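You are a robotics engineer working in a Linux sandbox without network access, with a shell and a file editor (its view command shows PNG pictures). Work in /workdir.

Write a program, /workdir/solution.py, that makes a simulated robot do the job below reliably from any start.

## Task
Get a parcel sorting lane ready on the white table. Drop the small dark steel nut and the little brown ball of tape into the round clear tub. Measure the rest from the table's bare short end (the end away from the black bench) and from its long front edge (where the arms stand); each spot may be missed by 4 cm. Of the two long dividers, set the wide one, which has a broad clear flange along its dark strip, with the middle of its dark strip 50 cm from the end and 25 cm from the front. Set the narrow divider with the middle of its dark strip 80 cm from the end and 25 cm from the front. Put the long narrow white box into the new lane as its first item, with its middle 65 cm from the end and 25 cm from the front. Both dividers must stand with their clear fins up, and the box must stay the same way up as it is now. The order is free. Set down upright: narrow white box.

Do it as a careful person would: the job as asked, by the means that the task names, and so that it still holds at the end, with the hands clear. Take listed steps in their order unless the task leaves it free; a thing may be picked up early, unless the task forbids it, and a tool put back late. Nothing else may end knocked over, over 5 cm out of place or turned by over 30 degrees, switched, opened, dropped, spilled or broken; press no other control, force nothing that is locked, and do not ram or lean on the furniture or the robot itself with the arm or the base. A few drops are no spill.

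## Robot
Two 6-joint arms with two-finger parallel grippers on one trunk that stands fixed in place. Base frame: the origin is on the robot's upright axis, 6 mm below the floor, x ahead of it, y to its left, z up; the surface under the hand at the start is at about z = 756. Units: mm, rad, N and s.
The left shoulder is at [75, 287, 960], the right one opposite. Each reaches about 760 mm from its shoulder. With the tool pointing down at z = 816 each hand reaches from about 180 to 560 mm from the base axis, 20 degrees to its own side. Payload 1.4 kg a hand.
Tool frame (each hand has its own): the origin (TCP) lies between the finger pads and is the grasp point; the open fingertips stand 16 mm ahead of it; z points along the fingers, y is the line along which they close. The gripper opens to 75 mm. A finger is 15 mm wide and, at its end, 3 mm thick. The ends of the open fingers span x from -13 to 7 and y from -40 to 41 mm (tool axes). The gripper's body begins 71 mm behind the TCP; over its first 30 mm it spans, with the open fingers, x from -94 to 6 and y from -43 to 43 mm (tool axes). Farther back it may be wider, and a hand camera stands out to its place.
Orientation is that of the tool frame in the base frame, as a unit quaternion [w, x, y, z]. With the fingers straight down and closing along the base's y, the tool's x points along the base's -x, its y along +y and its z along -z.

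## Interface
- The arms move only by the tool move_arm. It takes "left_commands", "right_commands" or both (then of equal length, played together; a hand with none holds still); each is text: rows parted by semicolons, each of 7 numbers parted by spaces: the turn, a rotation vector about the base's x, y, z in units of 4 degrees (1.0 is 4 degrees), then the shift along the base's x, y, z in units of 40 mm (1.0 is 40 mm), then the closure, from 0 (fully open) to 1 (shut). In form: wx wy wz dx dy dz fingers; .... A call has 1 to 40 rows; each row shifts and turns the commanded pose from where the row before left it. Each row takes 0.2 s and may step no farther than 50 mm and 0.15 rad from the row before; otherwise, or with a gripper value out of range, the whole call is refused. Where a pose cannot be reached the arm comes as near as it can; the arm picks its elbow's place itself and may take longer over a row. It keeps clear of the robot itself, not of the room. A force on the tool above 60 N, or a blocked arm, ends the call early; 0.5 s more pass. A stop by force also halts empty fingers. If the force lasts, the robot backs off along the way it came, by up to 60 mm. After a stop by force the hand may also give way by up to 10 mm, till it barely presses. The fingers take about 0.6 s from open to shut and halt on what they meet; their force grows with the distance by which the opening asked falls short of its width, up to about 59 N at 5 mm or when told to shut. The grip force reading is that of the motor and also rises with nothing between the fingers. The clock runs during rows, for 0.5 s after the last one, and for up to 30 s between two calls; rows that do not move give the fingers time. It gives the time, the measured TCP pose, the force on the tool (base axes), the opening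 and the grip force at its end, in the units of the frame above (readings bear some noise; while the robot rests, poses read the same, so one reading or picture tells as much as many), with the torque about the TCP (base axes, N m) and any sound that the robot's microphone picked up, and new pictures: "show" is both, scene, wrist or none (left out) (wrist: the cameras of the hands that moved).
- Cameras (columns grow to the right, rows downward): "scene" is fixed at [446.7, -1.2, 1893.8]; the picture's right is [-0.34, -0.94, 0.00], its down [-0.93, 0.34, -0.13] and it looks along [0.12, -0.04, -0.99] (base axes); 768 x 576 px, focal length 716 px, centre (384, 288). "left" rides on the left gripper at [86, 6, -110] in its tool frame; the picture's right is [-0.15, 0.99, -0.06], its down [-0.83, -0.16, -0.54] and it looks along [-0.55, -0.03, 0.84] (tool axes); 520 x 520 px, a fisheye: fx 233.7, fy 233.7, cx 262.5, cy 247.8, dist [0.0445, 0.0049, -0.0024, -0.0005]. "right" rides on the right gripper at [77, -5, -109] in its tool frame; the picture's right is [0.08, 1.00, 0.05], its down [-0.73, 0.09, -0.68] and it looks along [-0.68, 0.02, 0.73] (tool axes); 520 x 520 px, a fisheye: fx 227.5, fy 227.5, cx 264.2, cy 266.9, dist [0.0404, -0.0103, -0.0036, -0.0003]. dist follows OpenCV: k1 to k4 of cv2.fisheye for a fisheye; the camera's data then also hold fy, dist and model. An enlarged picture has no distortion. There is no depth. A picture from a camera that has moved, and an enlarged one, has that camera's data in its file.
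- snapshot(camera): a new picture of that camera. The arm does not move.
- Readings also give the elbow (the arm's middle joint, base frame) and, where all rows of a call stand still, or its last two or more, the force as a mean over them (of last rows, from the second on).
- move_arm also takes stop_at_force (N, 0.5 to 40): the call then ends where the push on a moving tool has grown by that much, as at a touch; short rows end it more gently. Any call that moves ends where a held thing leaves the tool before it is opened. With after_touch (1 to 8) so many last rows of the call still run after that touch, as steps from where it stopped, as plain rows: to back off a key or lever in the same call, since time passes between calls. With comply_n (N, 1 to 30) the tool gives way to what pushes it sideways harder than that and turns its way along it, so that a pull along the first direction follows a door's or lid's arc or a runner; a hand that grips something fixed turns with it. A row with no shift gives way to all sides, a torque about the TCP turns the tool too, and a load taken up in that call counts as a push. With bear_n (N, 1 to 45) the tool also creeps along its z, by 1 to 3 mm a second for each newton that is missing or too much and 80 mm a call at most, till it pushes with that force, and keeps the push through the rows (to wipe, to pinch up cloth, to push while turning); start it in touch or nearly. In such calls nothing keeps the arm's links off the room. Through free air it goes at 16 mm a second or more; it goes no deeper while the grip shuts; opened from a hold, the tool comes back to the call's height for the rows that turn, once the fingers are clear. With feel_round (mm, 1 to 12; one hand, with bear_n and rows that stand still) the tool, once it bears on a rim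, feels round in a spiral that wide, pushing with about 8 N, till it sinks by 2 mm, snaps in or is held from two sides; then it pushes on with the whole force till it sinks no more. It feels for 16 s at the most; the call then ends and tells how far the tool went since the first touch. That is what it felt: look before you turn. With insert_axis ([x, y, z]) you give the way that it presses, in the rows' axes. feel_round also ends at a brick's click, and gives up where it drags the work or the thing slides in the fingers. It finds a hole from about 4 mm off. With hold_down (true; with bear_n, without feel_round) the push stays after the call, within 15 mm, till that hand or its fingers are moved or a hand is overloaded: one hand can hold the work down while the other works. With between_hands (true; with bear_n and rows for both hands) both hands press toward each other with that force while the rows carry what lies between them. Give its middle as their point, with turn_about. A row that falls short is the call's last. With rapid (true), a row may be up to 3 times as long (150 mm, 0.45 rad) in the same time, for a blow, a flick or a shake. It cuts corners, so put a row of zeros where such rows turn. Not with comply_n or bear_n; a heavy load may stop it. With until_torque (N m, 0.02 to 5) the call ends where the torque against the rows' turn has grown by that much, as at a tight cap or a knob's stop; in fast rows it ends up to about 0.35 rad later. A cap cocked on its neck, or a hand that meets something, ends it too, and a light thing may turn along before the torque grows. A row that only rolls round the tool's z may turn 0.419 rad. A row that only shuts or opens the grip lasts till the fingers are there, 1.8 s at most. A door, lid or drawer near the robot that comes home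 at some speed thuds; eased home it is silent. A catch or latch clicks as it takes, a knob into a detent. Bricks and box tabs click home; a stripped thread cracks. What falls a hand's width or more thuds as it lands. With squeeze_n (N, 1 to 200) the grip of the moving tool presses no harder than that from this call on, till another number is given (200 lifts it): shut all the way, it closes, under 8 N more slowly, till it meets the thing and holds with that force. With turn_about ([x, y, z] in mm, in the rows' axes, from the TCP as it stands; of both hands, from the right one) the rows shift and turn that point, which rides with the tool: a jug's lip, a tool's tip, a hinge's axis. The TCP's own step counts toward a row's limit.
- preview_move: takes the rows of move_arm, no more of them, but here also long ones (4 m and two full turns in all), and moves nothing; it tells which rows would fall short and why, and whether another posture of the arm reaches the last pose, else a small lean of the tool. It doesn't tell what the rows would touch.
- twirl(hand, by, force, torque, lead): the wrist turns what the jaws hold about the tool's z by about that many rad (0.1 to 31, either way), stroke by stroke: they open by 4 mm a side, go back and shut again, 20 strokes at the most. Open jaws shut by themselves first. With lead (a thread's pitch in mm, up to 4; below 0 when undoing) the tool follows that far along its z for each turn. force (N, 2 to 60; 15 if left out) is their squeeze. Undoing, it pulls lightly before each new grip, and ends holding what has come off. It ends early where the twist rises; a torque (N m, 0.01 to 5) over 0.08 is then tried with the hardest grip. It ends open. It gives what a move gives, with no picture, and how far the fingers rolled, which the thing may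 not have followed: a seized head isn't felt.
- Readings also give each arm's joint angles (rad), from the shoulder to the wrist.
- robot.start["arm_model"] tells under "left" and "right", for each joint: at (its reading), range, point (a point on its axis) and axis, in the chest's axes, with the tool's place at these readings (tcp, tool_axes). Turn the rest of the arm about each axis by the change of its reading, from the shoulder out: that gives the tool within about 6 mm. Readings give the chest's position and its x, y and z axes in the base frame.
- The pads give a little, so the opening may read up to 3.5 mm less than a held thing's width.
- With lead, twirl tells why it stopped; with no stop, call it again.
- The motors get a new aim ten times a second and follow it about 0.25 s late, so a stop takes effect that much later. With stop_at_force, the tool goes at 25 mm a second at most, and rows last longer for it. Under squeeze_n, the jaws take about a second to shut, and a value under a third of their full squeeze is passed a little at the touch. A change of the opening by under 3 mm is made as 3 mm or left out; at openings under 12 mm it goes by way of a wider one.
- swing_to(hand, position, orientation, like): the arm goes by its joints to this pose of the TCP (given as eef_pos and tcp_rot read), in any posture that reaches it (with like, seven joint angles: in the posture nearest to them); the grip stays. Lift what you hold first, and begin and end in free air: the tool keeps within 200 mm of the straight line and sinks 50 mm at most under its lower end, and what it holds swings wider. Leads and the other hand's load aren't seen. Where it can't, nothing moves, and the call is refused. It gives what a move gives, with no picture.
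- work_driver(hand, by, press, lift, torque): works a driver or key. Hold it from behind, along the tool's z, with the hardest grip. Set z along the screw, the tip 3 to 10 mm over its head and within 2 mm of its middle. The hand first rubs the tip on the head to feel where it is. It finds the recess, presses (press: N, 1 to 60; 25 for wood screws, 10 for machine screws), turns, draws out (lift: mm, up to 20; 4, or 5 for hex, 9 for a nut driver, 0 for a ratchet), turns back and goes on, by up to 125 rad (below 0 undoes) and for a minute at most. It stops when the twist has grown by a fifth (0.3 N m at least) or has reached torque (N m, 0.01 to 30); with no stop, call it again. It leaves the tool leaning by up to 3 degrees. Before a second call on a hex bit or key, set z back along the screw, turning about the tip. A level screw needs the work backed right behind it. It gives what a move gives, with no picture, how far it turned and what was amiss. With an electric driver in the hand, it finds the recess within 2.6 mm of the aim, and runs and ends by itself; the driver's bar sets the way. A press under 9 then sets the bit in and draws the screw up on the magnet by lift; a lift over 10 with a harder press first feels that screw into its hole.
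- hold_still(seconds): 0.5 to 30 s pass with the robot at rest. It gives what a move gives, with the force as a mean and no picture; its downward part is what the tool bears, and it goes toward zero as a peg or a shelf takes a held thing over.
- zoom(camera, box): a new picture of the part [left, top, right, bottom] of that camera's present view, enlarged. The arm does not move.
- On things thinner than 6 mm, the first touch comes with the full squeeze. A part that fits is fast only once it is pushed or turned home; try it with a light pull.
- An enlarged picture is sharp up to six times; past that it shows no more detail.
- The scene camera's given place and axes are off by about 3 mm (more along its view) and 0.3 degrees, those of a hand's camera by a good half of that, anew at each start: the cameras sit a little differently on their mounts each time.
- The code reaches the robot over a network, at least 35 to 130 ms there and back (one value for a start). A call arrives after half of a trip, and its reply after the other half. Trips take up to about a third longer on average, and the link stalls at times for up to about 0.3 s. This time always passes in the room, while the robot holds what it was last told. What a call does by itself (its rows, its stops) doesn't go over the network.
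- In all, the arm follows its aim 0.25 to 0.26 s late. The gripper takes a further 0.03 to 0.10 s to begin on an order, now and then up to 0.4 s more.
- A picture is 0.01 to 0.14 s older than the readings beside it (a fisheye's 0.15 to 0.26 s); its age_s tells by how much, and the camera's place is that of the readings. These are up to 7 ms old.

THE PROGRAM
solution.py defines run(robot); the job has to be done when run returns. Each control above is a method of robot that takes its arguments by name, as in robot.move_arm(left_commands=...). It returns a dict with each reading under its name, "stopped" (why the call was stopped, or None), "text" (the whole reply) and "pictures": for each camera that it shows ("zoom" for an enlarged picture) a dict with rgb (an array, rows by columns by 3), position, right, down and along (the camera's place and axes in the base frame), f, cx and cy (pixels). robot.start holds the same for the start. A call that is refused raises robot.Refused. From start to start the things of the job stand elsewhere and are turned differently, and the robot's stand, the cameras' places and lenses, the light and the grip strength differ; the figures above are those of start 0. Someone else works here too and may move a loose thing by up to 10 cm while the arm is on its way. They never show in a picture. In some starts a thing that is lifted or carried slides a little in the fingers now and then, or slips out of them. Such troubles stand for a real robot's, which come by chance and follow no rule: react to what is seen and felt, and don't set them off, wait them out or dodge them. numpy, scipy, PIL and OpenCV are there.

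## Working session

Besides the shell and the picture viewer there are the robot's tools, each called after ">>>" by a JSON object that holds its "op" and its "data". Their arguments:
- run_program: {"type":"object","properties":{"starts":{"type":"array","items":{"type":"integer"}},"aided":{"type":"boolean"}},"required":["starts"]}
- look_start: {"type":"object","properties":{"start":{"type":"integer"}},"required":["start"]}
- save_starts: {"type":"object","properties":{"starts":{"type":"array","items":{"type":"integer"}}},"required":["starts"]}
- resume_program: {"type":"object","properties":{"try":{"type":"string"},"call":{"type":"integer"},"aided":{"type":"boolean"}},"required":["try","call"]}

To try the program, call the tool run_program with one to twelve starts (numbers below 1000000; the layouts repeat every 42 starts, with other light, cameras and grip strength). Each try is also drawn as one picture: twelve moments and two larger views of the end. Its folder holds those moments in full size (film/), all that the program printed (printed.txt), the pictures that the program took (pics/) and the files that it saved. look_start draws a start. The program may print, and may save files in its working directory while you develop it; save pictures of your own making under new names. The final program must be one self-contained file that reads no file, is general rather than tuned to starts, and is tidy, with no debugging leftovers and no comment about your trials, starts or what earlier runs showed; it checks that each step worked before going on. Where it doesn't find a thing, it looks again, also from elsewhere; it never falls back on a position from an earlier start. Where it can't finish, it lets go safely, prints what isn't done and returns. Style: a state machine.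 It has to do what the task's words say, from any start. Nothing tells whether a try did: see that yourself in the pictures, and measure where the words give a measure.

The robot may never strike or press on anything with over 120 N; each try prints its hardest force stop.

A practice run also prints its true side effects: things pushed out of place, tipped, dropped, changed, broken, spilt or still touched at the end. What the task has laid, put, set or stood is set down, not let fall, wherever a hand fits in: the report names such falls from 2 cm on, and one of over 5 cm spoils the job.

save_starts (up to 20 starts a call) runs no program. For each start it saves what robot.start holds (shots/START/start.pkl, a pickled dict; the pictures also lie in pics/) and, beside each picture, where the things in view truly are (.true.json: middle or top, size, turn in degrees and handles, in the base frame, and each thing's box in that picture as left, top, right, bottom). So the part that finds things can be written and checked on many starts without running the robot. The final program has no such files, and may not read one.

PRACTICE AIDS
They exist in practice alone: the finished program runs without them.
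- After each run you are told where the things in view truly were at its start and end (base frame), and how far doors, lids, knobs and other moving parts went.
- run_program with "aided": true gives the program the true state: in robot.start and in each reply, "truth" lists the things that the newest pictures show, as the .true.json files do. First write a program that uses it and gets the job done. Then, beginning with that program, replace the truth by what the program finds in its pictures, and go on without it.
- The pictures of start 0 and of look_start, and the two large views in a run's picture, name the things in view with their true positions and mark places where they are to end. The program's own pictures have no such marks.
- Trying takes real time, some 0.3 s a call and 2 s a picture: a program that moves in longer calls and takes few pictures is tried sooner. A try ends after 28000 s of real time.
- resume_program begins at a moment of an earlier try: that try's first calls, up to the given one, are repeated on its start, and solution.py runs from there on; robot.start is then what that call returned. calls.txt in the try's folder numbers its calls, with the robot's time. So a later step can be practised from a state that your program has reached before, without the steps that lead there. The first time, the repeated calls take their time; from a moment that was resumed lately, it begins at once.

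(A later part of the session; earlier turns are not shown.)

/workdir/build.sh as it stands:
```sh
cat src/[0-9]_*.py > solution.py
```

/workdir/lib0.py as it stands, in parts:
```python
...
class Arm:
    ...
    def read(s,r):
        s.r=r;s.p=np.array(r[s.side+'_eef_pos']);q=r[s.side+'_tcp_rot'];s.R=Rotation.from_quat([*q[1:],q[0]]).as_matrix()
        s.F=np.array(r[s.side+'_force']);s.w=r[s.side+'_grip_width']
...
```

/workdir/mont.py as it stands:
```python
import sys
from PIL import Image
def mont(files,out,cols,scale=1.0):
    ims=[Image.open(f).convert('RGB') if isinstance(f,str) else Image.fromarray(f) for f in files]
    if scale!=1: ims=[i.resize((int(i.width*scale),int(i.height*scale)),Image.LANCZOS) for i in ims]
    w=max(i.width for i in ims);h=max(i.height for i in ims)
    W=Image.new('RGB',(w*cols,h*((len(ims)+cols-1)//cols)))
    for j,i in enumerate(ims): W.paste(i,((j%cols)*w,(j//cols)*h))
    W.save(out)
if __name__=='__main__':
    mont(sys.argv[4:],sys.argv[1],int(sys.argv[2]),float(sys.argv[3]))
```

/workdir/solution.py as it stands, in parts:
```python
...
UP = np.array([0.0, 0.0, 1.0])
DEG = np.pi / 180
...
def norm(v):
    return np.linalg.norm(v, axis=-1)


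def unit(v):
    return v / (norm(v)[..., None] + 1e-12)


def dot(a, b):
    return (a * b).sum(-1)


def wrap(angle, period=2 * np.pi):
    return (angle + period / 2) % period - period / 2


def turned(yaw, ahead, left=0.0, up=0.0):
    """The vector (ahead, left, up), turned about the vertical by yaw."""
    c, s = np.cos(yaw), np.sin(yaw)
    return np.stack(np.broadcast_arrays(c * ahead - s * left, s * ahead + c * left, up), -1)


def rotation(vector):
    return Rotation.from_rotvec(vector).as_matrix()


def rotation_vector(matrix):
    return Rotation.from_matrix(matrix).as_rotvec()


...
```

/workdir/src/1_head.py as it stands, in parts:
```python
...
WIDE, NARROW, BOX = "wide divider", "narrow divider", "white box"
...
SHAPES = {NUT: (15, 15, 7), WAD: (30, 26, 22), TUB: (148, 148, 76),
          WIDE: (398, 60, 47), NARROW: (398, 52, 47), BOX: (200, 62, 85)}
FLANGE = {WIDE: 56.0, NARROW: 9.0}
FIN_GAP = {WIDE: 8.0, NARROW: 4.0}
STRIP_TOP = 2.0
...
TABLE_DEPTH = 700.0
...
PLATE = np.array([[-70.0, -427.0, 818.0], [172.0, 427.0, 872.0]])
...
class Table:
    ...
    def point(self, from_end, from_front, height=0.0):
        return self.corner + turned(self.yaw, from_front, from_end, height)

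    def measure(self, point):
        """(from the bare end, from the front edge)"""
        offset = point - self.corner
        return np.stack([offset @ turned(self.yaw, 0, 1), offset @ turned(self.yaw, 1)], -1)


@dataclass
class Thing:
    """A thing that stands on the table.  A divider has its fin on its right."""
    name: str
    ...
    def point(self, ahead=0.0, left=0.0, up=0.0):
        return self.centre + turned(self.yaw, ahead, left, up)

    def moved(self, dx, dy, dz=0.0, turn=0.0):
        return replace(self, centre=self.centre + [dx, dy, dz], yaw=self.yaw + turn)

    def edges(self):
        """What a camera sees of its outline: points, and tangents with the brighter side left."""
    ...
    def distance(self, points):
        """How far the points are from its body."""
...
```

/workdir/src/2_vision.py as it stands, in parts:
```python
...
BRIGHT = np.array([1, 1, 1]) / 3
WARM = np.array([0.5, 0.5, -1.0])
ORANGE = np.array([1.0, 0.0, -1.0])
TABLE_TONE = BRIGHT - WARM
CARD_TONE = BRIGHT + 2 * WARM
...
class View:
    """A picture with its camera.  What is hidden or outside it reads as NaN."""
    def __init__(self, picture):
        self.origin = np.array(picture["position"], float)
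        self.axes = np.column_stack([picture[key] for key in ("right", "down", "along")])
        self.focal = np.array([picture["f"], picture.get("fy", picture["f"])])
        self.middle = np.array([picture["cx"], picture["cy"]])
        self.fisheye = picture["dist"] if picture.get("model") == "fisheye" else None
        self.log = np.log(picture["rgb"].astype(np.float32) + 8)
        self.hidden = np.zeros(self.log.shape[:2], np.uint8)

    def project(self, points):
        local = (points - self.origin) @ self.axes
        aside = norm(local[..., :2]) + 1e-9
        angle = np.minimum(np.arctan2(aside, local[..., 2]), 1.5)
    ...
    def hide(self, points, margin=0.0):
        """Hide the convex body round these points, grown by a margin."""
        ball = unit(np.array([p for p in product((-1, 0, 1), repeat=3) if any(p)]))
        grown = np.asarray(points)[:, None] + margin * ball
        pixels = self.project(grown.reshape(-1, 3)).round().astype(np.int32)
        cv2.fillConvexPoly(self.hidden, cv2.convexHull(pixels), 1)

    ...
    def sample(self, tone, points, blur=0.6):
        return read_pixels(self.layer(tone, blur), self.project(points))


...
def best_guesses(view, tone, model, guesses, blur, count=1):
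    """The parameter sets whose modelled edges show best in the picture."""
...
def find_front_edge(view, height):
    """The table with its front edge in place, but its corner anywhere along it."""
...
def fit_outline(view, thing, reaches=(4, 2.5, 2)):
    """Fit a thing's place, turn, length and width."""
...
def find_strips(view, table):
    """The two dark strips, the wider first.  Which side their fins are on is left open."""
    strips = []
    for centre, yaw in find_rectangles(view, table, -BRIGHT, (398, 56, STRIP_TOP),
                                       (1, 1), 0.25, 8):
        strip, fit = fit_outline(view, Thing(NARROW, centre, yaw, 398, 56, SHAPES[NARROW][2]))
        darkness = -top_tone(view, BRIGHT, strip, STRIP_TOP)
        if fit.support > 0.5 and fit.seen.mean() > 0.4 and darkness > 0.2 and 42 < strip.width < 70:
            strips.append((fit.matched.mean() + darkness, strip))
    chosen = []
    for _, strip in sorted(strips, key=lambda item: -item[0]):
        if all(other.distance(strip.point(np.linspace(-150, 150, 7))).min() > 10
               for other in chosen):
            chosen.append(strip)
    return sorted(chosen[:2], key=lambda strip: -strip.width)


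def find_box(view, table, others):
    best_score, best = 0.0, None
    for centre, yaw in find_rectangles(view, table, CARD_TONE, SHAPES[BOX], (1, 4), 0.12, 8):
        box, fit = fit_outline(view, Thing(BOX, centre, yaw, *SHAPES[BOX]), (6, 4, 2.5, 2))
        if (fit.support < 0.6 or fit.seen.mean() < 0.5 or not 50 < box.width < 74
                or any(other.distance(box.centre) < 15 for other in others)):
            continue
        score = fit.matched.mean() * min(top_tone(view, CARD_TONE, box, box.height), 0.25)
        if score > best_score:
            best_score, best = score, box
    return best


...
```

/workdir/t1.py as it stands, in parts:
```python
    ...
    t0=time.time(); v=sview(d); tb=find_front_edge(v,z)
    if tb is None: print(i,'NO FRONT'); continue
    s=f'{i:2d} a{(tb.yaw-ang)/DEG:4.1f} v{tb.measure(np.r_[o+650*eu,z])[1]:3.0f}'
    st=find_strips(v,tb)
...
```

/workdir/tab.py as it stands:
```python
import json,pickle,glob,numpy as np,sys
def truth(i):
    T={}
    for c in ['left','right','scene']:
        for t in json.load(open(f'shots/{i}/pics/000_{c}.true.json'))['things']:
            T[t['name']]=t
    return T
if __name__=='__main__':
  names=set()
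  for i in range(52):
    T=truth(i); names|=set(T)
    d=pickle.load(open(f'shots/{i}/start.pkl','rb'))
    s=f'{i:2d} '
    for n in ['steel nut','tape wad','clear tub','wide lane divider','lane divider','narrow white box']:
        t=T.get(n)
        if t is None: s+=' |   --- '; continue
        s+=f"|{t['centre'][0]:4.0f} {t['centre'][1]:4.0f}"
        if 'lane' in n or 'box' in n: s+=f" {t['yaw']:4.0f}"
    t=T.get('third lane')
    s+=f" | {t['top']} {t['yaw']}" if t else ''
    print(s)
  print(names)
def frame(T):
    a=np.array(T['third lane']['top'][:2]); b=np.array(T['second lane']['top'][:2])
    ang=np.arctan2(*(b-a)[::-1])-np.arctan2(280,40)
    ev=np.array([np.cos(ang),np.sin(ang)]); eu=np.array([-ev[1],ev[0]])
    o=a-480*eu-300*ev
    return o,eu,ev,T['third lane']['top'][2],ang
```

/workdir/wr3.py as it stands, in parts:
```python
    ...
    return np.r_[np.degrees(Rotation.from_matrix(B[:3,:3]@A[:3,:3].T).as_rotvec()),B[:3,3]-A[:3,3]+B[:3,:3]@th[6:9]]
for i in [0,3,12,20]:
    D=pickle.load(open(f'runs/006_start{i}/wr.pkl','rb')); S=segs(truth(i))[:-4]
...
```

View /workdir/view/a.png

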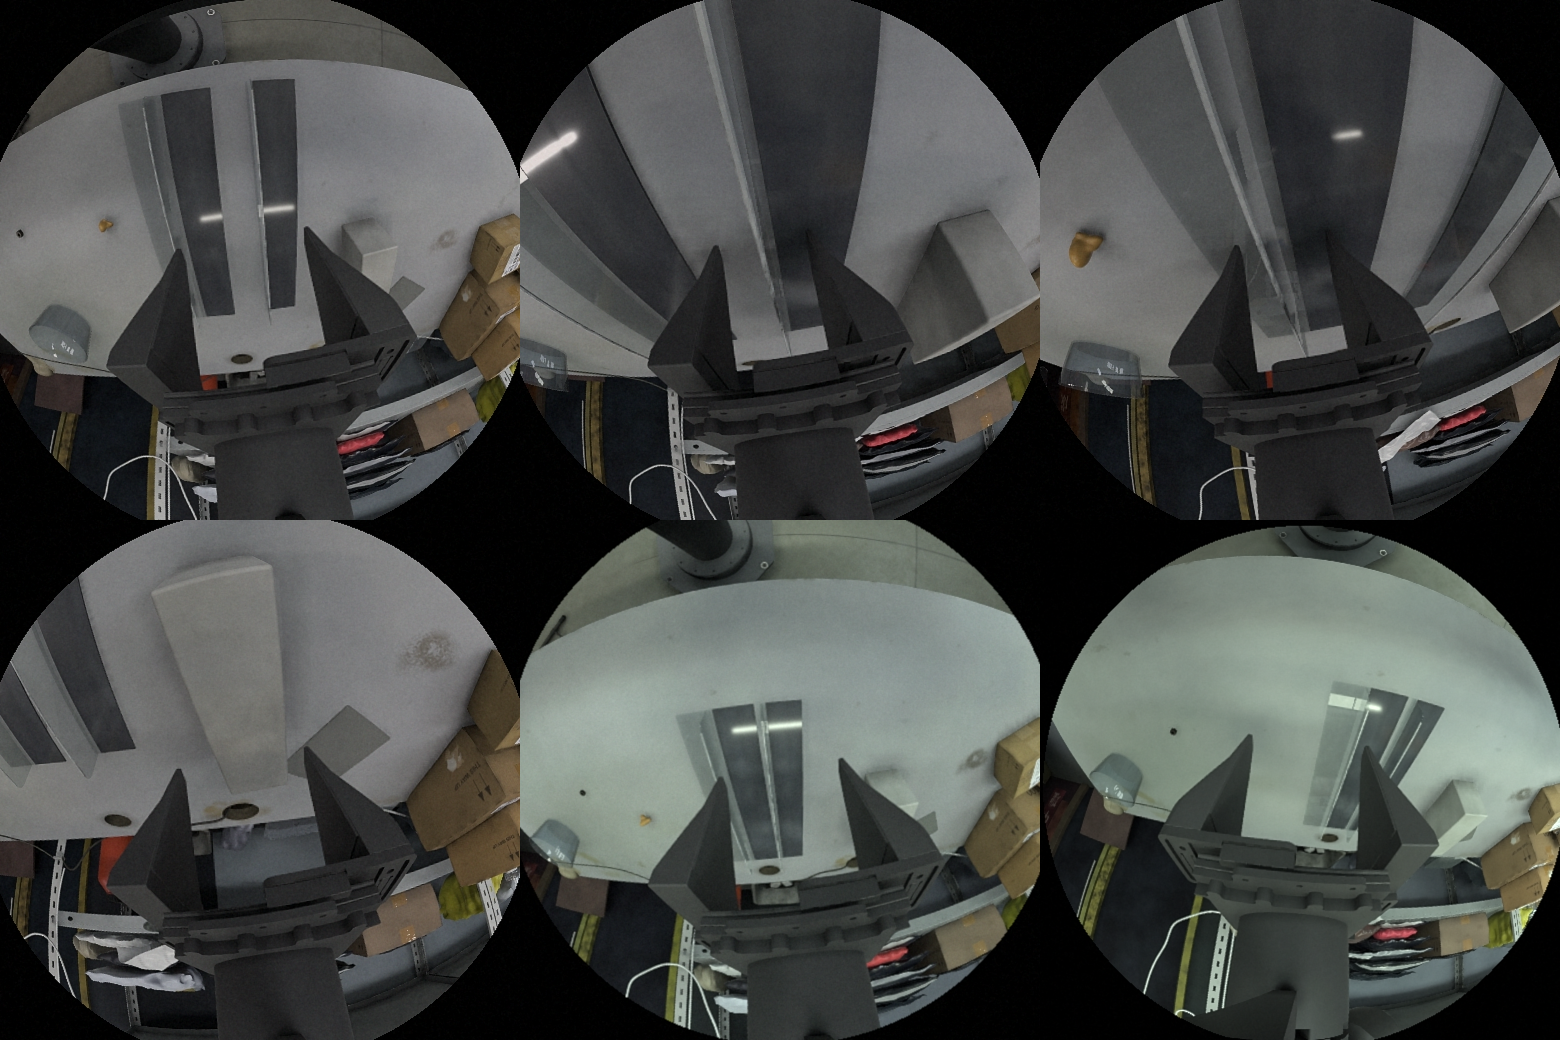

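```bash
cd /workdir && sed -i 's/for i in \[0,3,12,20\]:/for i in [12,20]:/' wr3.py && python wr3.py | cut -c1-110; python -c "
import pickle
M=pickle.load(open('shots/0/start.pkl','rb'))['arm_model']
for s in M:
    if s in('left','right'): print(s,M[s]['range'])
D=pickle.load(open('runs/006_start20/wr.pkl','rb'))
for d in D[:7]: print(d[1].round(),d[3])
print({k:v for k,v in D[0][4].items() if k!='rgb'})
"; cat runs/007_start40/pics/005_left.json; head -c 1500 runs/007_start40/calls.txt
```

```text
12 left [ 0.2  0.2  0.2  0.4  1.3  0.9 -0.1 -1.9 -4.3]
     [ 1.4  0.1  0.7 -2.2 -0.1  2.7] [-0.  -0.1 -0.  -0.2 -0.6  0.5]
     [ 1.4  0.1  0.6 -2.   0.2  1.7] [-0.  -0.2 -0.1  0.5 -0.5 -0.5]
     [ 1.4  0.2  0.7 -1.9  0.2  2.1] [-0.  -0.1 -0.   0.1 -0.2 -0.2]
     [ 0.8  0.5  0.6 -5.4 -0.2  1.7] [-0.1  0.2 -0.4 -1.4 -0.1  0.9]
     [ 0.5 -0.   0.6 -1.3  1.3 -3. ] [-0.9 -0.8  0.1 -0.7  0.1 -4.5]
     [ 1.7  1.   0.7 11.5  2.2  4.9] [ 0.2  0.5  0.1 15.9  0.7  1.6]
     [ 1.5 -0.3  1.   1.3  1.1 -1.4] [ 0.2  0.1  0.3  2.4  0.3 -3.1]
12 right [-0.9 -0.2 -0.8  1.6 -1.6  1.   0.9 -0.8  2.4]
     [ 0.3  1.4 -1.8 -2.4 -4.5  2.3] [-0.6 -0.1 -0.   0.2 -0.5 -0.4]
     [ 0.2  1.5 -1.9 -2.4 -5.1  2.4] [-0.7 -0.1 -0.1 -0.7 -1.7 -0.3]
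     [ 0.3  1.4 -1.8 -2.7 -4.8  2. ] [-0.6 -0.2 -0.  -0.2 -0.8 -0.7]
     [  2.3   3.8   0.3 -19.7 -36.   25.3] [  0.8   2.6   1.4 -17.9 -31.3  24.5]
     [ 1.3  0.5 -2.3 -3.9 -3.7 -1.2] [ 0.1 -0.8 -0.4 -0.6  0.6 -3. ]
     [ 1.4  1.4 -1.5 -0.1 -1.   5.2] [0.1 0.2 0.4 2.2 0.3 1.8]
     [ 2.   0.7 -1.4 -3.2  0.   4.3] [ 0.3 -0.1  0.2  0.3  0.7  2.6]
20 left [ 1.  -3.6  6.4 -7.7  3.5  6.3  2.1 -4.9 -7.1]
     [ 0.4 -5.9  5.7  2.6 -8.   2. ] [-0.  -0.   0.  -0.9  0.3  1.9]
     [ 0.3 -5.9  5.8  3.1 -7.9  2. ] [-0.1 -0.   0.   2.1 -0.6  0.5]
     [ 0.5 -5.9  5.7  3.1 -8.   1.6] [ 0.   0.   0.  -0.2  0.2  1.5]
     [ -2.1  -6.4   5.9 -19.3 -10.8  12. ] [  0.1  -0.7  -0.2 -21.4   0.8  -0.2]
     [ 2.3 -5.1  5.2  4.4  5.1 -0.7] [-0.8  0.1 -0.2 -7.5  7.  -1.6]
     [ 0.8 -6.6  6.3 -4.6 -0.8 -1.8] [-1.3 -0.9  0.9 -0.2 -0.4 -5.8]
     [ -2.8  -5.7   6.2   3.5 -15.8   2.8] [ 0.3 -0.1  0.4 -0.5 -1.5 -3.8]
20 right [-0.4  0.7  1.4 -1.2 -0.3 -0.6 -2.4  1.6 -9. ]
     [-1.   0.8  0.   2.2 -1.1 -2.5] [-0.6 -0.2 -0.2 -0.5 -0.1 -0.6]
     [-1.5  4.1  1.9 13.3 -1.8  3.4] [-1.1  3.2  1.7 12.5  0.7  5.2]
     [-1.   0.9  0.   2.8 -1.  -2.7] [-0.6 -0.1 -0.2  0.1 -0.  -0.8]
     [-0.4  1.6  0.4 -2.5 -3.3 -2.8] [ 0.   0.6  0.2 -0.  -0.9  1. ]
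     [ 0.1  0.6 -0.4 -0.2 -0.3 -4.4] [ 0.2 -0.5 -0.6  0.7 -0.  -2.2]
     [   0.5   -8.6    0.2  -56.8 -103.6  -73.9] [  0.4  -9.6   0.1 -57.4 -99.1 -72.4]
     [ 0.2  1.   0.4 -2.9  0.9  0.3] [ 0.   0.   0.2 -0.6  1.4  1. ]
left [[-2.58309, 3.01942], [-1.53589, 2.05949], [0.0, 0.0], [0.03491, 3.05433], [-1.53589, 1.53589], [0.03491, 3.10669], [-2.05949, 2.05949]]
right [[-2.58309, 3.01942], [-1.53589, 2.05949], [0.0, 0.0], [0.03491, 3.05433], [-1.53589, 1.53589], [0.03491, 3.10669], [-2.05949, 2.05949]]
[396. 147. 947.] [0.396, 0.463, 0.0, 1.372, 1.223, 1.604, 0.394]
[401. 148. 882.] [0.389, 0.499, 0.0, 1.58, 0.963, 1.604, 0.389]
[399. 150. 940.] [0.387, 0.476, 0.0, 1.381, 1.21, 1.604, 0.386]
[558. 117. 920.] [0.38, 0.782, 0.0, 1.005, 0.885, 1.745, 0.335]
[450. 249. 914.] [0.026, 0.545, 0.0, 1.393, 1.208, 1.573, 1.216]
[450. 250. 913.] [0.218, 0.593, 0.0, 1.321, 1.239, 1.571, -0.972]
[352. -51. 919.] [0.857, 0.747, 0.0, 1.025, 1.23, 1.716, 0.841]
{'position': array([ 310.8,  151.2, 1047.2]), 'right': array([ 0.025 ,  0.9996, -0.0066]), 'down': array([ 0.7764, -0.0152,  0.6301]), 'along': array([ 0.6298, -0.0208, -0.7765]), 'f': 245.2, 'cx': 261.3, 'cy': 253.8, 'fy': 245.2, 'dist': array([ 0.0211,  0.002 , -0.0055, -0.001 ]), 'model': 'fisheye', 'age_s': 0.192}
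{"position": [341.0, 227.7, 848.1], "right": [0.1388, 0.9816, 0.1311], "down": [0.5229, -0.1851, 0.832], "along": [0.841, -0.047, -0.539], "f": 240.9, "cx": 256.5, "cy": 267.5, "fy": 241.0, "dist": [0.015, 0.0102, -0.0019, -0.0013], "model": "fisheye", "age_s": 0.173}1 3.4 s move_arm
2 4.8 s move_arm
3 6.5 s move_arm
4 9.1 s move_arm
5 9.9 s move_arm
6 11.5 s move_arm
7 14.1 s move_arm
8 17.0 s move_arm
9 19.4 s move_arm
10 20.4 s move_arm
11 21.6 s move_arm
12 23.2 s move_arm
13 24.6 s move_arm
14 27.3 s move_arm
15 28.2 s move_arm
16 29.8 s move_arm
17 32.4 s move_arm
18 35.2 s move_arm
19 37.6 s move_arm
20 39.5 s move_arm
21 40.7 s move_arm
22 42.1 s move_arm
23 43.5 s move_arm
24 46.1 s move_arm
25 47.1 s move_arm
26 48.7 s move_arm
27 51.3 s move_arm
28 54.1 s move_arm
29 56.5 s move_arm
30 58.4 s move_arm
31 59.6 s move_arm
32 61.0 s move_arm
33 62.8 s move_arm
34 65.4 s move_arm
35 66.3 s move_arm
36 67.7 s move_arm
37 70.3 s move_arm
38 73.1 s move_arm
39 75.5 s move_arm
40 76.7 s move_arm
41 77.9 s move_arm
42 79.7 s move_arm
43 81.4 s move_arm
44 84.0 s move_arm
45 84.9 s move_arm
46 86.3 s move_arm
47 88.9 s move_arm
48 91.7 s move_arm
49 94.1 s move_arm
50 95.6 s move_arm
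51 96.8 s move_arm
52 98.5 s move_arm
53 100.1 s move_arm
54 102.7 s move_arm
55 103.5 s move_arm
56 105.1 s move_arm
57 107.8 s move_arm
58 110.6 s move_arm
59 113.0 s move_arm
60 114.8 s move_arm
61 116.0 s move_arm
62 118.0 s move_arm
63 120.5 s move_arm
64 123.1 s move_arm
65 125.3 s move_arm
66 128.1 s move_arm
67 130.5 s move_arm
68 132.4 s move_arm
69 133.6 s move_arm
70 136.0 s move_arm
71 138.0 s move_arm
72 140.7 s move_arm
73 142.9 s move_arm
74 145.7 s move_arm
75 148.2 s move_arm
76 150.0 s move_arm
77 151.2 s move_arm
78 153.2 s move_arm
79 155
```

```bash
cd /workdir && cat > src/3_robot.py <<'EOF'


# ---------------------------------------------------------------- the robot

FULL_OPENING = 75.0
TIP_AHEAD = 16.0
TRAVEL_HEIGHT = 190.0


class Setback(Exception):
    """A step did not go as it should."""


def tool_frame(heading, lean=0.0, roll=0.0):
    """Fingers down, closing across the heading; lean swings them ahead, roll to the left."""
    upright = Rotation.from_euler("xy", [0, np.pi - lean])
    columns = (Rotation.from_euler("x", roll) * upright).as_matrix().T
    return np.stack([turned(heading, *column) for column in columns], -1)


def hand_balls(opening):
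    """Balls (x, y, z, radius) in the tool frame that fill out fingers, body, camera and wrist."""
    half = opening / 2
    one_side = [(-3, half, 8, 8), (-12, half + 4, -22, 16), (-8, half + 12, -56, 16),
                (-58, half + 12, -62, 16), (-18, 25, -95, 25), (-72, 25, -95, 25)]
    return np.array(one_side + [(x, -y, z, r) for x, y, z, r in one_side]
                    + [(40, 0, -115, 22), (84, 0, -120, 30), (-44, 0, -170, 45)], float)


class Hand:
    """One arm.  Its poses are true ones: the readings, put right by what the cameras found.

    The joints are soft, so every move is given as a step from where the tool is
    measured to be; repeating a move takes out what sag and friction have left.
    """

    def __init__(self, robot, side, readings):
        self.robot, self.side, self.readings = robot, side, readings
        self.sign = 1 if side == "left" else -1
        self.shoulder = np.array([60.0, 300.0 * self.sign, readings["chest position"][2]])
        self.shift = np.zeros(3)            # true place less read place
        self.wrist_errors = np.zeros(3)     # of pitch, yaw and roll
        self.asked_opening = FULL_OPENING

    def reading(self, name):
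        return np.array(self.readings[f"{self.side}_{name}"], float)

    @property
    def opening(self):
        return float(self.reading("grip_width"))

    @property
    def read_frame(self):
        return Rotation.from_quat(np.roll(self.reading("tcp_rot"), -1)).as_matrix()

    @property
    def position(self):
        return self.reading("eef_pos") + self.shift

    @property
    def frame(self):
        axes = self.wrist_axes(self.position, self.read_frame)
        return rotation(axes @ self.wrist_errors) @ self.read_frame

    def azimuth(self, position):
        offset = position - self.shoulder
        return np.arctan2(offset[..., 1], offset[..., 0])

    def wrist(self, position, frame):
        return position - frame @ [44.0, 0.0, 166.2]

    def wrist_axes(self, position, frame):
        pitch = turned(self.azimuth(self.wrist(position, frame)), 0, 1)
        return np.stack([pitch, unit(np.cross(pitch, frame[..., 2])), frame[..., 2]], -1)

    def as_read(self, position, frame):
        error = self.wrist_axes(position, frame) @ self.wrist_errors
        return position - self.shift, rotation(-error) @ frame

    def slack(self, position, frame):
        """How far these poses are from the arm's limits; a joint's degree counts as 3 mm."""
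        position, frame = self.as_read(position, frame)
        pitch_axis, yaw_axis, roll_axis = np.moveaxis(self.wrist_axes(position, frame), -1, 0)
        outward, link = np.cross(pitch_axis, UP), np.cross(yaw_axis, pitch_axis)
        span = self.wrist(position, frame) - 74 * link - self.shoulder - 20 * outward
        upper, fore = 264.0, 252.3
        bend = np.arccos(np.clip((norm(span) ** 2 - upper ** 2 - fore ** 2)
                                 / (2 * upper * fore), -1, 1))
        shoulder = (np.arctan2(dot(span, outward), span[..., 2])
                    - np.arctan2(fore * np.sin(bend), upper + fore * np.cos(bend)))
        pitch = wrap(np.arctan2(dot(link, outward), link[..., 2]) - shoulder - bend - 0.24)
        yaw = np.arcsin(np.clip(dot(roll_axis, pitch_axis), -1, 1))
        roll = np.arccos(np.clip(dot(yaw_axis, frame[..., 0]), -1, 1))
        joints = np.min([1.536 - abs(pitch), 1.2 - abs(yaw), 2.059 - roll, 2.5 - bend], axis=0)
        return np.min([upper + fore - 1 - norm(span), dot(span, outward) - 110,
                       3 * joints / DEG], axis=0)

    def eased(self, position, frame):
        """A pose in free air, drawn in or leant outward as far as the arm needs."""
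        draws, leans = np.array(list(product(range(0, 100, 8), range(0, 32, 4))), float).T
        azimuth = self.azimuth(position)
        positions = position - turned(azimuth, draws)
        frames = rotation(turned(azimuth, 0, -leans * DEG)) @ frame
        lack = np.maximum(8 - self.slack(positions, frames), 0)
        best = np.argmin(20 * lack + draws + 6 * leans)
        return positions[best], frames[best]

    def send(self, steps, **options):
        closure = 1 - self.asked_opening / FULL_OPENING
        rows = [" ".join(f"{value:.5f}" for value in (*turn / (4 * DEG), *shift / 40, closure))
                for turn, shift in steps]
        for first in range(0, len(rows), 40):
            options[f"{self.side}_commands"] = "; ".join(rows[first:first + 40])
            reply = self.robot.move_arm(**options)
            self.readings.update(reply)
            if reply["stopped"]:
                raise Setback(f"the {self.side} arm was stopped: {reply['stopped']}")

    def follow(self, poses, pace=25.0):
        """Move through the poses, at most pace mm a row."""
        steps = []
        position, frame = self.reading("eef_pos"), self.read_frame
        for pose in poses:
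            next_position, next_frame = self.as_read(*pose)
            turn, shift = rotation_vector(next_frame @ frame.T), next_position - position
            count = int(max(norm(shift), 320 * norm(turn)) / pace) + 1
            steps += [(turn / count, shift / count)] * count
            position, frame = next_position, next_frame
        self.send(steps + [np.zeros((2, 3))])

    def nudge(self, shift, pace=10.0):
        count = int(norm(shift) / pace) + 1
        self.send([(np.zeros(3), shift / count)] * count + [np.zeros((2, 3))])

    def settle(self, position, frame, across=3.0, within=5.0, tries=4, pace=20.0):
        """Move to a pose till it is met, most closely along the fingers' closing line."""
        for _ in range(tries):
            self.follow([(position, frame)], pace)
            miss = position - self.position
            if (abs(miss @ frame[:, 1]) < across and norm(miss) < within
                    and norm(rotation_vector(frame @ self.frame.T)) < 2.5 * DEG):
                break

    def travel(self, position, frame, height):
        """Rise to a height, swing round the shoulder, and stop there, over the position."""
        start = self.eased(np.r_[self.position[:2], max(self.position[2], height)], self.frame)
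        end = self.eased(np.r_[position[:2], max(position[2], height)], frame)
        if self.position[2] < height - 30:
            self.follow([start], 30)
        first, last = self.azimuth(start[0]), self.azimuth(end[0])
        back = rotation((first - last) * UP)
        shift = back @ (end[0] - self.shoulder) - (start[0] - self.shoulder)
        level = tool_frame(first)
        tilts = [rotation_vector(start[1] @ level.T), rotation_vector(back @ end[1] @ level.T)]
        poses = []
        for part in np.linspace(0, 1, 9)[1:]:
            swing = rotation(part * (last - first) * UP)
            tilt = rotation((1 - part) * tilts[0] + part * tilts[1])
            poses.append(self.eased(self.shoulder + swing @ (start[0] - self.shoulder + part * shift),
                                    swing @ tilt @ level))
        self.follow(poses, 45)

    def touch_down(self, deepest):
        """Go down by small steps till the tool, or what it holds, rests on something."""
        for _ in range(12):
            before = self.position[2]
            self.nudge(-5 * UP)
            if before - self.position[2] < 1.5:
                return
            if self.position[2] < deepest:
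                break
        raise Setback("found nothing to rest on")

    def set_fingers(self, opening, squeeze=200, rows=1):
        """Open or shut the fingers, spread over so many rows."""
        for self.asked_opening in np.linspace(self.opening, opening, rows + 1)[1:].clip(0, FULL_OPENING):
            self.send([np.zeros((2, 3))] * 3, squeeze_n=squeeze)

    def look(self):
        """A picture from this hand's camera, with the hand itself masked."""
        view = View(self.robot.snapshot(camera=self.side)["pictures"][self.side])
        position, frame = self.position, self.frame
        correction = frame @ self.read_frame.T
        view.origin = position + correction @ (view.origin - self.reading("eef_pos"))
        view.axes = correction @ view.axes
        depths = np.linspace(TIP_AHEAD, -75, 8)
        backs, thicknesses = np.linspace(-10, -85, 8), np.linspace(3, 34, 8)
        for sign in (1, -1):
            finger = [(x, sign * (self.opening / 2 + y), z)
                      for z, back, thickness in zip(depths, backs, thicknesses)
                      for x, y in product((7, back), (0, thickness))]
            view.hide(position + np.array(finger) @ frame.T, 3)
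        body = np.array(list(product((-94, 6), range(-75, 76, 25), (-66, -200))))
        view.hide(position + body @ frame.T, 3)
        return view

    def hide_in(self, view):
        """Mask this arm in another camera's picture."""
        position, frame, elbow = self.position, self.frame, self.reading("elbow")
        wrist = position - frame @ [44, 0, 240]
        view.hide([self.shoulder - 60 * UP, elbow], 62)
        view.hide([elbow, wrist, (elbow + wrist) / 2 + 40 * UP], 62)
        view.hide([wrist, position - frame @ [44, 0, 130]], 80)
        for *centre, radius in hand_balls(self.opening):
            view.hide([position + frame @ centre, position - frame @ [20, 0, 130]], radius + 18)
EOF
python - <<'EOF'
import re
s=open('src/2_vision.py').read()
s=s.replace('''        self.hidden = np.zeros(self.log.shape[:2], np.uint8)
''','''        self.hidden = np.zeros(self.log.shape[:2], np.uint8)
        if self.fisheye is not None:
            self.hidden += 1
            cv2.circle(self.hidden, tuple(map(int, self.middle)), int(1.05 * self.focal[0]), 0, -1)
''')
open('src/2_vision.py','w').write(s)
EOF
sh build.sh
cat > fake.py <<'EOF'
import pickle,json,glob,numpy as np
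from PIL import Image
def loadpic(f):
    p=json.load(open(f[:-4]+'.json')); p['rgb']=np.array(Image.open(f).convert('RGB')); return p
class Fake:
    class Refused(Exception): pass
    def __init__(s,start): s.start=start; s.pics=dict(start['pictures'])
    def snapshot(s,camera): return {'pictures':s.pics}
def start(i): return pickle.load(open(f'shots/{i}/start.pkl','rb'))
def shade(v):
    im=(np.exp(v.log)-8).clip(0,255); im[v.hidden>0]=im[v.hidden>0]*[1,1,1]+[50,0,0]; return im.clip(0,255).astype(np.uint8)
EOF
cat > t3.py <<'EOF'
from solution import *
from fake import *
from mont import mont
ims=[]
for i in [0,20]:
    d=start(i); r=Fake(d); H=[Hand(r,s,d) for s in ('left','right')]
    v=View(d['pictures']['scene'])
    for h in H: h.hide_in(v); ims.append(shade(h.look()))
    ims.append(shade(v)[56:,248:])
mont(ims,'view/a.png',3,0.9)
EOF
python t3.py
```

```text
(no output)
```

View /workdir/view/a.png

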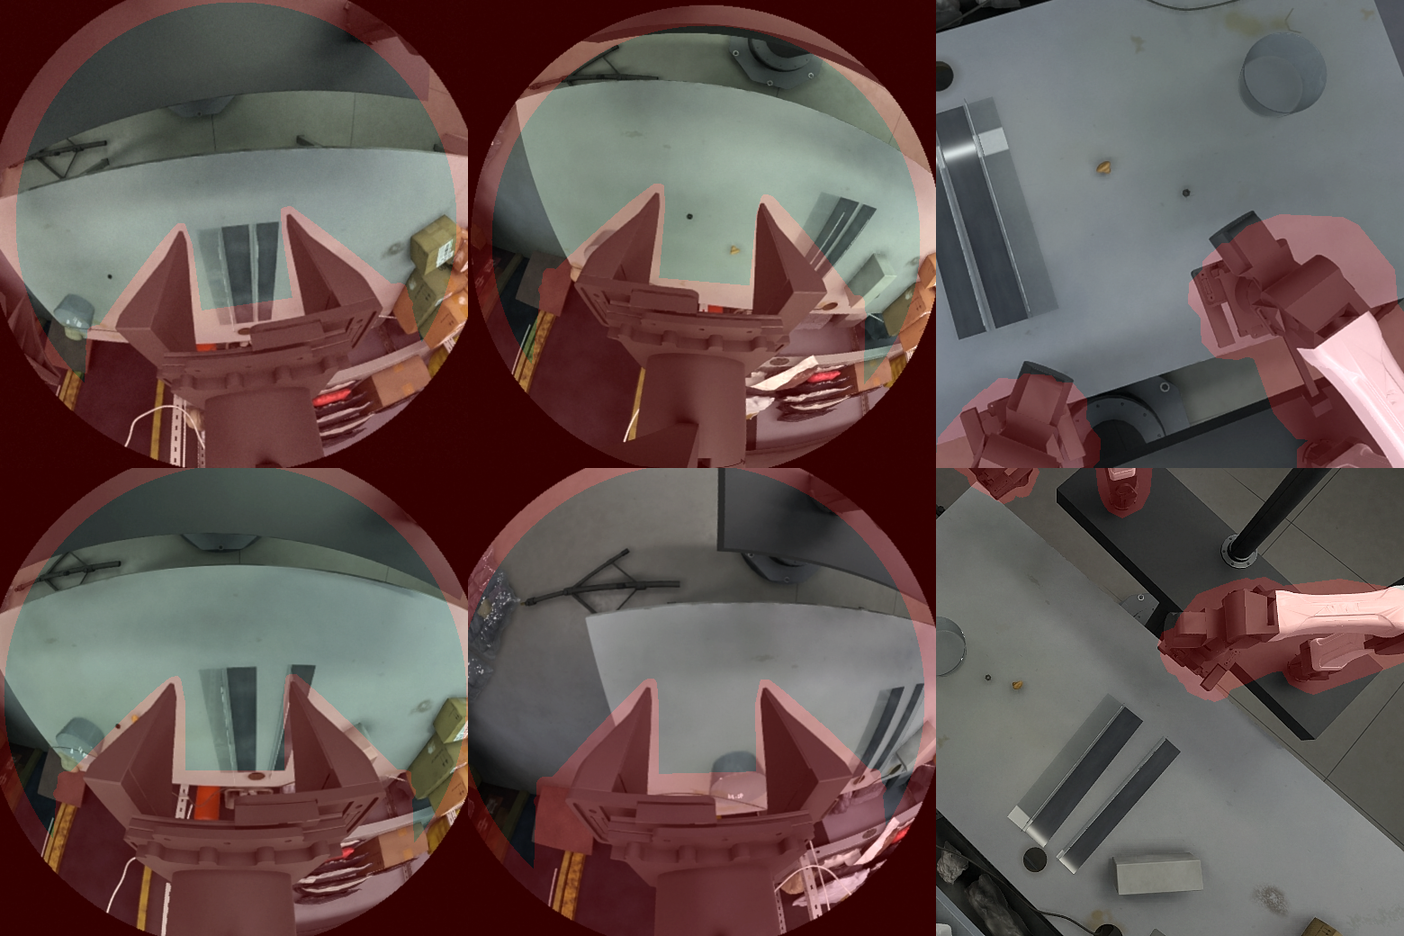

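```bash
cd /workdir && python - <<'EOF'
s=open('src/3_robot.py').read()
s=s.replace("view.hide([wrist, position - frame @ [44, 0, 130]], 80)","view.hide([wrist, position - frame @ [44, 0, 150]], 102)")
open('src/3_robot.py','w').write(s)
s=open('src/2_vision.py').read()
s=s.replace("TABLE_TONE = BRIGHT - WARM","TABLE_TONE = 0.5 * BRIGHT - 1.5 * WARM")
s=s.replace('''        if fit.support > 0.5 and fit.seen.mean() > 0.4 and darkness > 0.2 and 42 < strip.width < 70:
''','''        if (fit.support > 0.5 and fit.seen.mean() > 0.4 and darkness > 0.2
                and 42 < strip.width < 70 and table.bears(strip.centre)):
''')
s=s.replace('''                or any(other.distance(box.centre) < 15 for other in others)):''','''                or not table.bears(box.centre)
                or any(other.distance(box.centre) < 15 for other in others)):''')
s=s.replace('''def find_box(''','''def fin_evidence(view, divider):
    """How plainly the picture shows the pale top of a fin and a grey flange on a strip's right."""
    along = np.linspace(-0.45, 0.45, 60)[:, None] * divider.length
    edge = divider.width / 2

    def profile(right, height):
        values = view.sample(BRIGHT, divider.point(along, -right, height), blur=0.4)
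        return np.nan_to_num(np.ma.median(np.ma.masked_invalid(values - values[:, :1]), 0).filled(0))

    top = profile(edge + FIN_GAP[divider.name] + np.arange(-7, 7.1, 0.5), divider.height)
    foot = profile(edge + FLANGE[divider.name] + np.arange(-7, 7.1, 0.5), STRIP_TOP)
    return (top[7:-7] - np.maximum(top[:-14], top[14:])).max(), (foot[12:] - foot[:-12]).max()


def find_box(''')
open('src/2_vision.py','w').write(s)
s=open('src/1_head.py').read()
s=s.replace('''turned(self.yaw, 1)], -1)

''','''turned(self.yaw, 1)], -1)

    def bears(self, point):
        return 10 < self.measure(point)[1] < TABLE_DEPTH - 100

''',1)
open('src/1_head.py','w').write(s)
EOF
sh build.sh
cat > t4.py <<'EOF'
import sys,time
from solution import *
from fake import *
from tab import truth,frame
np.set_printoptions(suppress=True,linewidth=200,precision=2)
def sview(d):
    v=View(d['pictures']['scene']); v.hide(np.array(list(product(*PLATE.T))),6)
    for s in ('left','right'): Hand(None,s,d).hide_in(v)
    return v
def true_div(T,z):
    out=[]
    for nm,n,w,W in [(WIDE,'wide lane divider',60,116),(NARROW,'lane divider',52,61)]:
        t=T[n]; a=t['yaw']*DEG; out.append(Thing(nm,np.r_[t['centre'][:2],z]-turned(a,W/2-w/2),a+np.pi/2,*SHAPES[nm]))
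    return out
if __name__=='__main__':
  for i in map(int,sys.argv[1:]):
    d=start(i); T=truth(i); o,eu,ev,z,ang=frame(T); v=sview(d); tb=find_front_edge(v,z)
    s=f'{i:2d} '+('NO FRONT' if tb is None else f'a{(tb.yaw-ang)/DEG:4.1f} v{tb.measure(np.r_[o+650*eu,z])[1]:3.0f}')
    for t in true_div(T,z):
        g=best_guesses(v,BRIGHT,lambda x:t.moved(*x).edges(),product(range(-12,13,3),repeat=2),1.0)[0]
        x,f=fit_outline(v,t.moved(*g))
        s+=f' |{x.width:.0f} '+' '.join(f'{100*e:3.0f}' for y in (x,x.moved(0,0,turn=np.pi)) for e in fin_evidence(v,y))
    print(s,flush=True)
EOF
export OMP_NUM_THREADS=1; python t4.py $(seq 0 25) > a.log & python t4.py $(seq 26 51) > b.log; wait; paste a.log b.log
```

```text
 0 a 0.0 v  0 |59  29  15  12   4 |48  16   6  -0   3	26 a 0.2 v  5 |59  21  16  32   7 |50  79  14   0   3
 1 a-0.1 v  4 |58  25  15  19  38 |50  11  -0  -0   4	27 a 0.1 v -1 |58  19  16  -0  -5 |48   9  15  -0   3
 2 a-0.0 v -0 |59  19  16   6  18 |50  29  39   3   4	28 a 0.0 v  1 |59  29  15   0  -2 |49  27  18   0   2
 3 a 0.1 v -5 |55  10  14   0  -1 |51  52  16   0   1	29 a 0.1 v  1 |58  18  15  -0  -0 |50   8  23   4   3
 4 a 0.1 v  3 |59  23  15  12   8 |50  28  13   0   2	30 a 0.1 v  7 |59  59  15  33  31 |51  55  17   0   1
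 5 a-0.2 v -2 |59  47  14  -2   5 |51  49  15  -0   2	31 a-0.3 v  0 |59  21  14   0  -0 |44  -1  23   0   3
 6 a 0.4 v 10 |59  20  15  -1  -0 |51  54  16  -0   2	32 a-0.1 v  1 |59  18  15  11  49 |46  -2   5  -0   3
 7 a-0.0 v  3 |58  17  14  -0   0 |47   5  13  -1   2	33 a 0.1 v  6 |59  20  15  -0   2 |51  31  14   1   6
 8 a 2.3 v-32 |55  21  16  36  28 |50  68  10   0   2	34 a-3.7 v-26 |59  41  15   0  -0 |50  11  14  -0   4
 9 a 0.0 v  3 |59  34   0  37  42 |50  49   6  -1   5	35 a-4.3 v-14 |59  33  15   0  -0 |47   3  14   0   4
10 a 0.4 v  5 |60  22  15   0  -9 |47  -2  16  -0   3	36 a-0.3 v -0 |59  55  14  49  36 |51  64  12   0   1
11 a55.3 v 57 |59  52  14  45  37 |50  67  12  -0   0	37 a50.9 v 36 |59  36  14  28  26 |50  41  14  -0   4
12 a 0.1 v  4 |59  26  15   2  -0 |50   9  20   3   4	38 a-0.2 v  5 |60  19  13   0   0 |50  31  26  -0   3
13 a-0.0 v  9 |59  13  14   3   0 |43  -2  15   0   0	39 a-3.1 v-24 |60  58  15   0  -1 |51  66  13  -0   1
14 a 1.1 v -6 |59  23  16   1 -19 |50   5  33   1   5	40 a-0.0 v  7 |58   8  15   0  -5 |51  40  13   0   1
15 a-0.2 v -3 |59  24  16  20  43 |50  30  34   4   3	41 a 0.1 v  5 |59  15  15   8  42 |48  12  -1   1   2
16 a-0.1 v  3 |60  19  15  11   6 |49  14   5  -1   3	42 a-0.0 v  4 |54   4  14  43  20 |50  58  15   0   2
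17 a-0.1 v -3 |59  27  15   2  -1 |50   9  26  -0   3	43 a-0.1 v  6 |58  16  14  13  21 |50  24  23   2   3
18 a 0.1 v -0 |59  15  15   2   0 |49  11  11  -0   2	44 a 0.2 v  4 |59  25  14   9   9 |50  23  31   4   3
19 a 0.0 v  6 |58  16  15  30   3 |50  58  15   0   2	45 a 0.2 v  6 |59  20  14   0  -1 |59   3   4   1   2
20 a-0.1 v  9 |59  17  15  -0  -7 |47   8  17  -0   2	46 a-0.2 v  3 |59  30  16  11   6 |51  36  16   0   3
21 a-0.2 v  2 |59  26  15  11   1 |49  17  10  -0   3	47 a 0.0 v -3 |58   9  16   0   1 |51  35  17   1   3
22 a 3.5 v-33 |59  28  15  -0   3 |49  10  15  -0   3	48 a 0.0 v  8 |60  18  15   0   0 |51  71  16  -0   1
23 a 0.1 v  0 |59  25  15  -0  -0 |47  12  17   0   2	49 a-0.1 v -3 |59  16  15   0  -1 |50  51  13  -1  -2
24 a 1.5 v-13 |59  14  15  18  17 |51  51  14   1   3	50 a 0.4 v  7 |59  48  14  34  17 |50  54  13   0   3
25 a-0.1 v -2 |59  17  14   1   0 |51  37  13   0   2	51 a-0.1 v -2 |59  29  14  26  37 |50  33  18   0   3
```

```bash
cd /workdir && cat > t5.py <<'EOF'
from t4 import *
from mont import mont
ims=[]
for i in map(int,sys.argv[1:]):
    d=start(i); T=truth(i); o,eu,ev,z,ang=frame(T); v=sview(d); tb=find_front_edge(v,z)
    im=shade(v).copy()
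    for t,c in [(tb,(0,255,0)),(Table(np.r_[o,z],ang),(255,255,0))]:
        for p in v.project(t.point(np.arange(-1000,1500,40.),0)): cv2.circle(im,tuple(map(int,p)),1,c,-1)
    ims.append(im)
mont(ims,'view/a.png',3,0.65)
EOF
python t5.py 8 11 22 34 35 37
```

```text
(no output)
```

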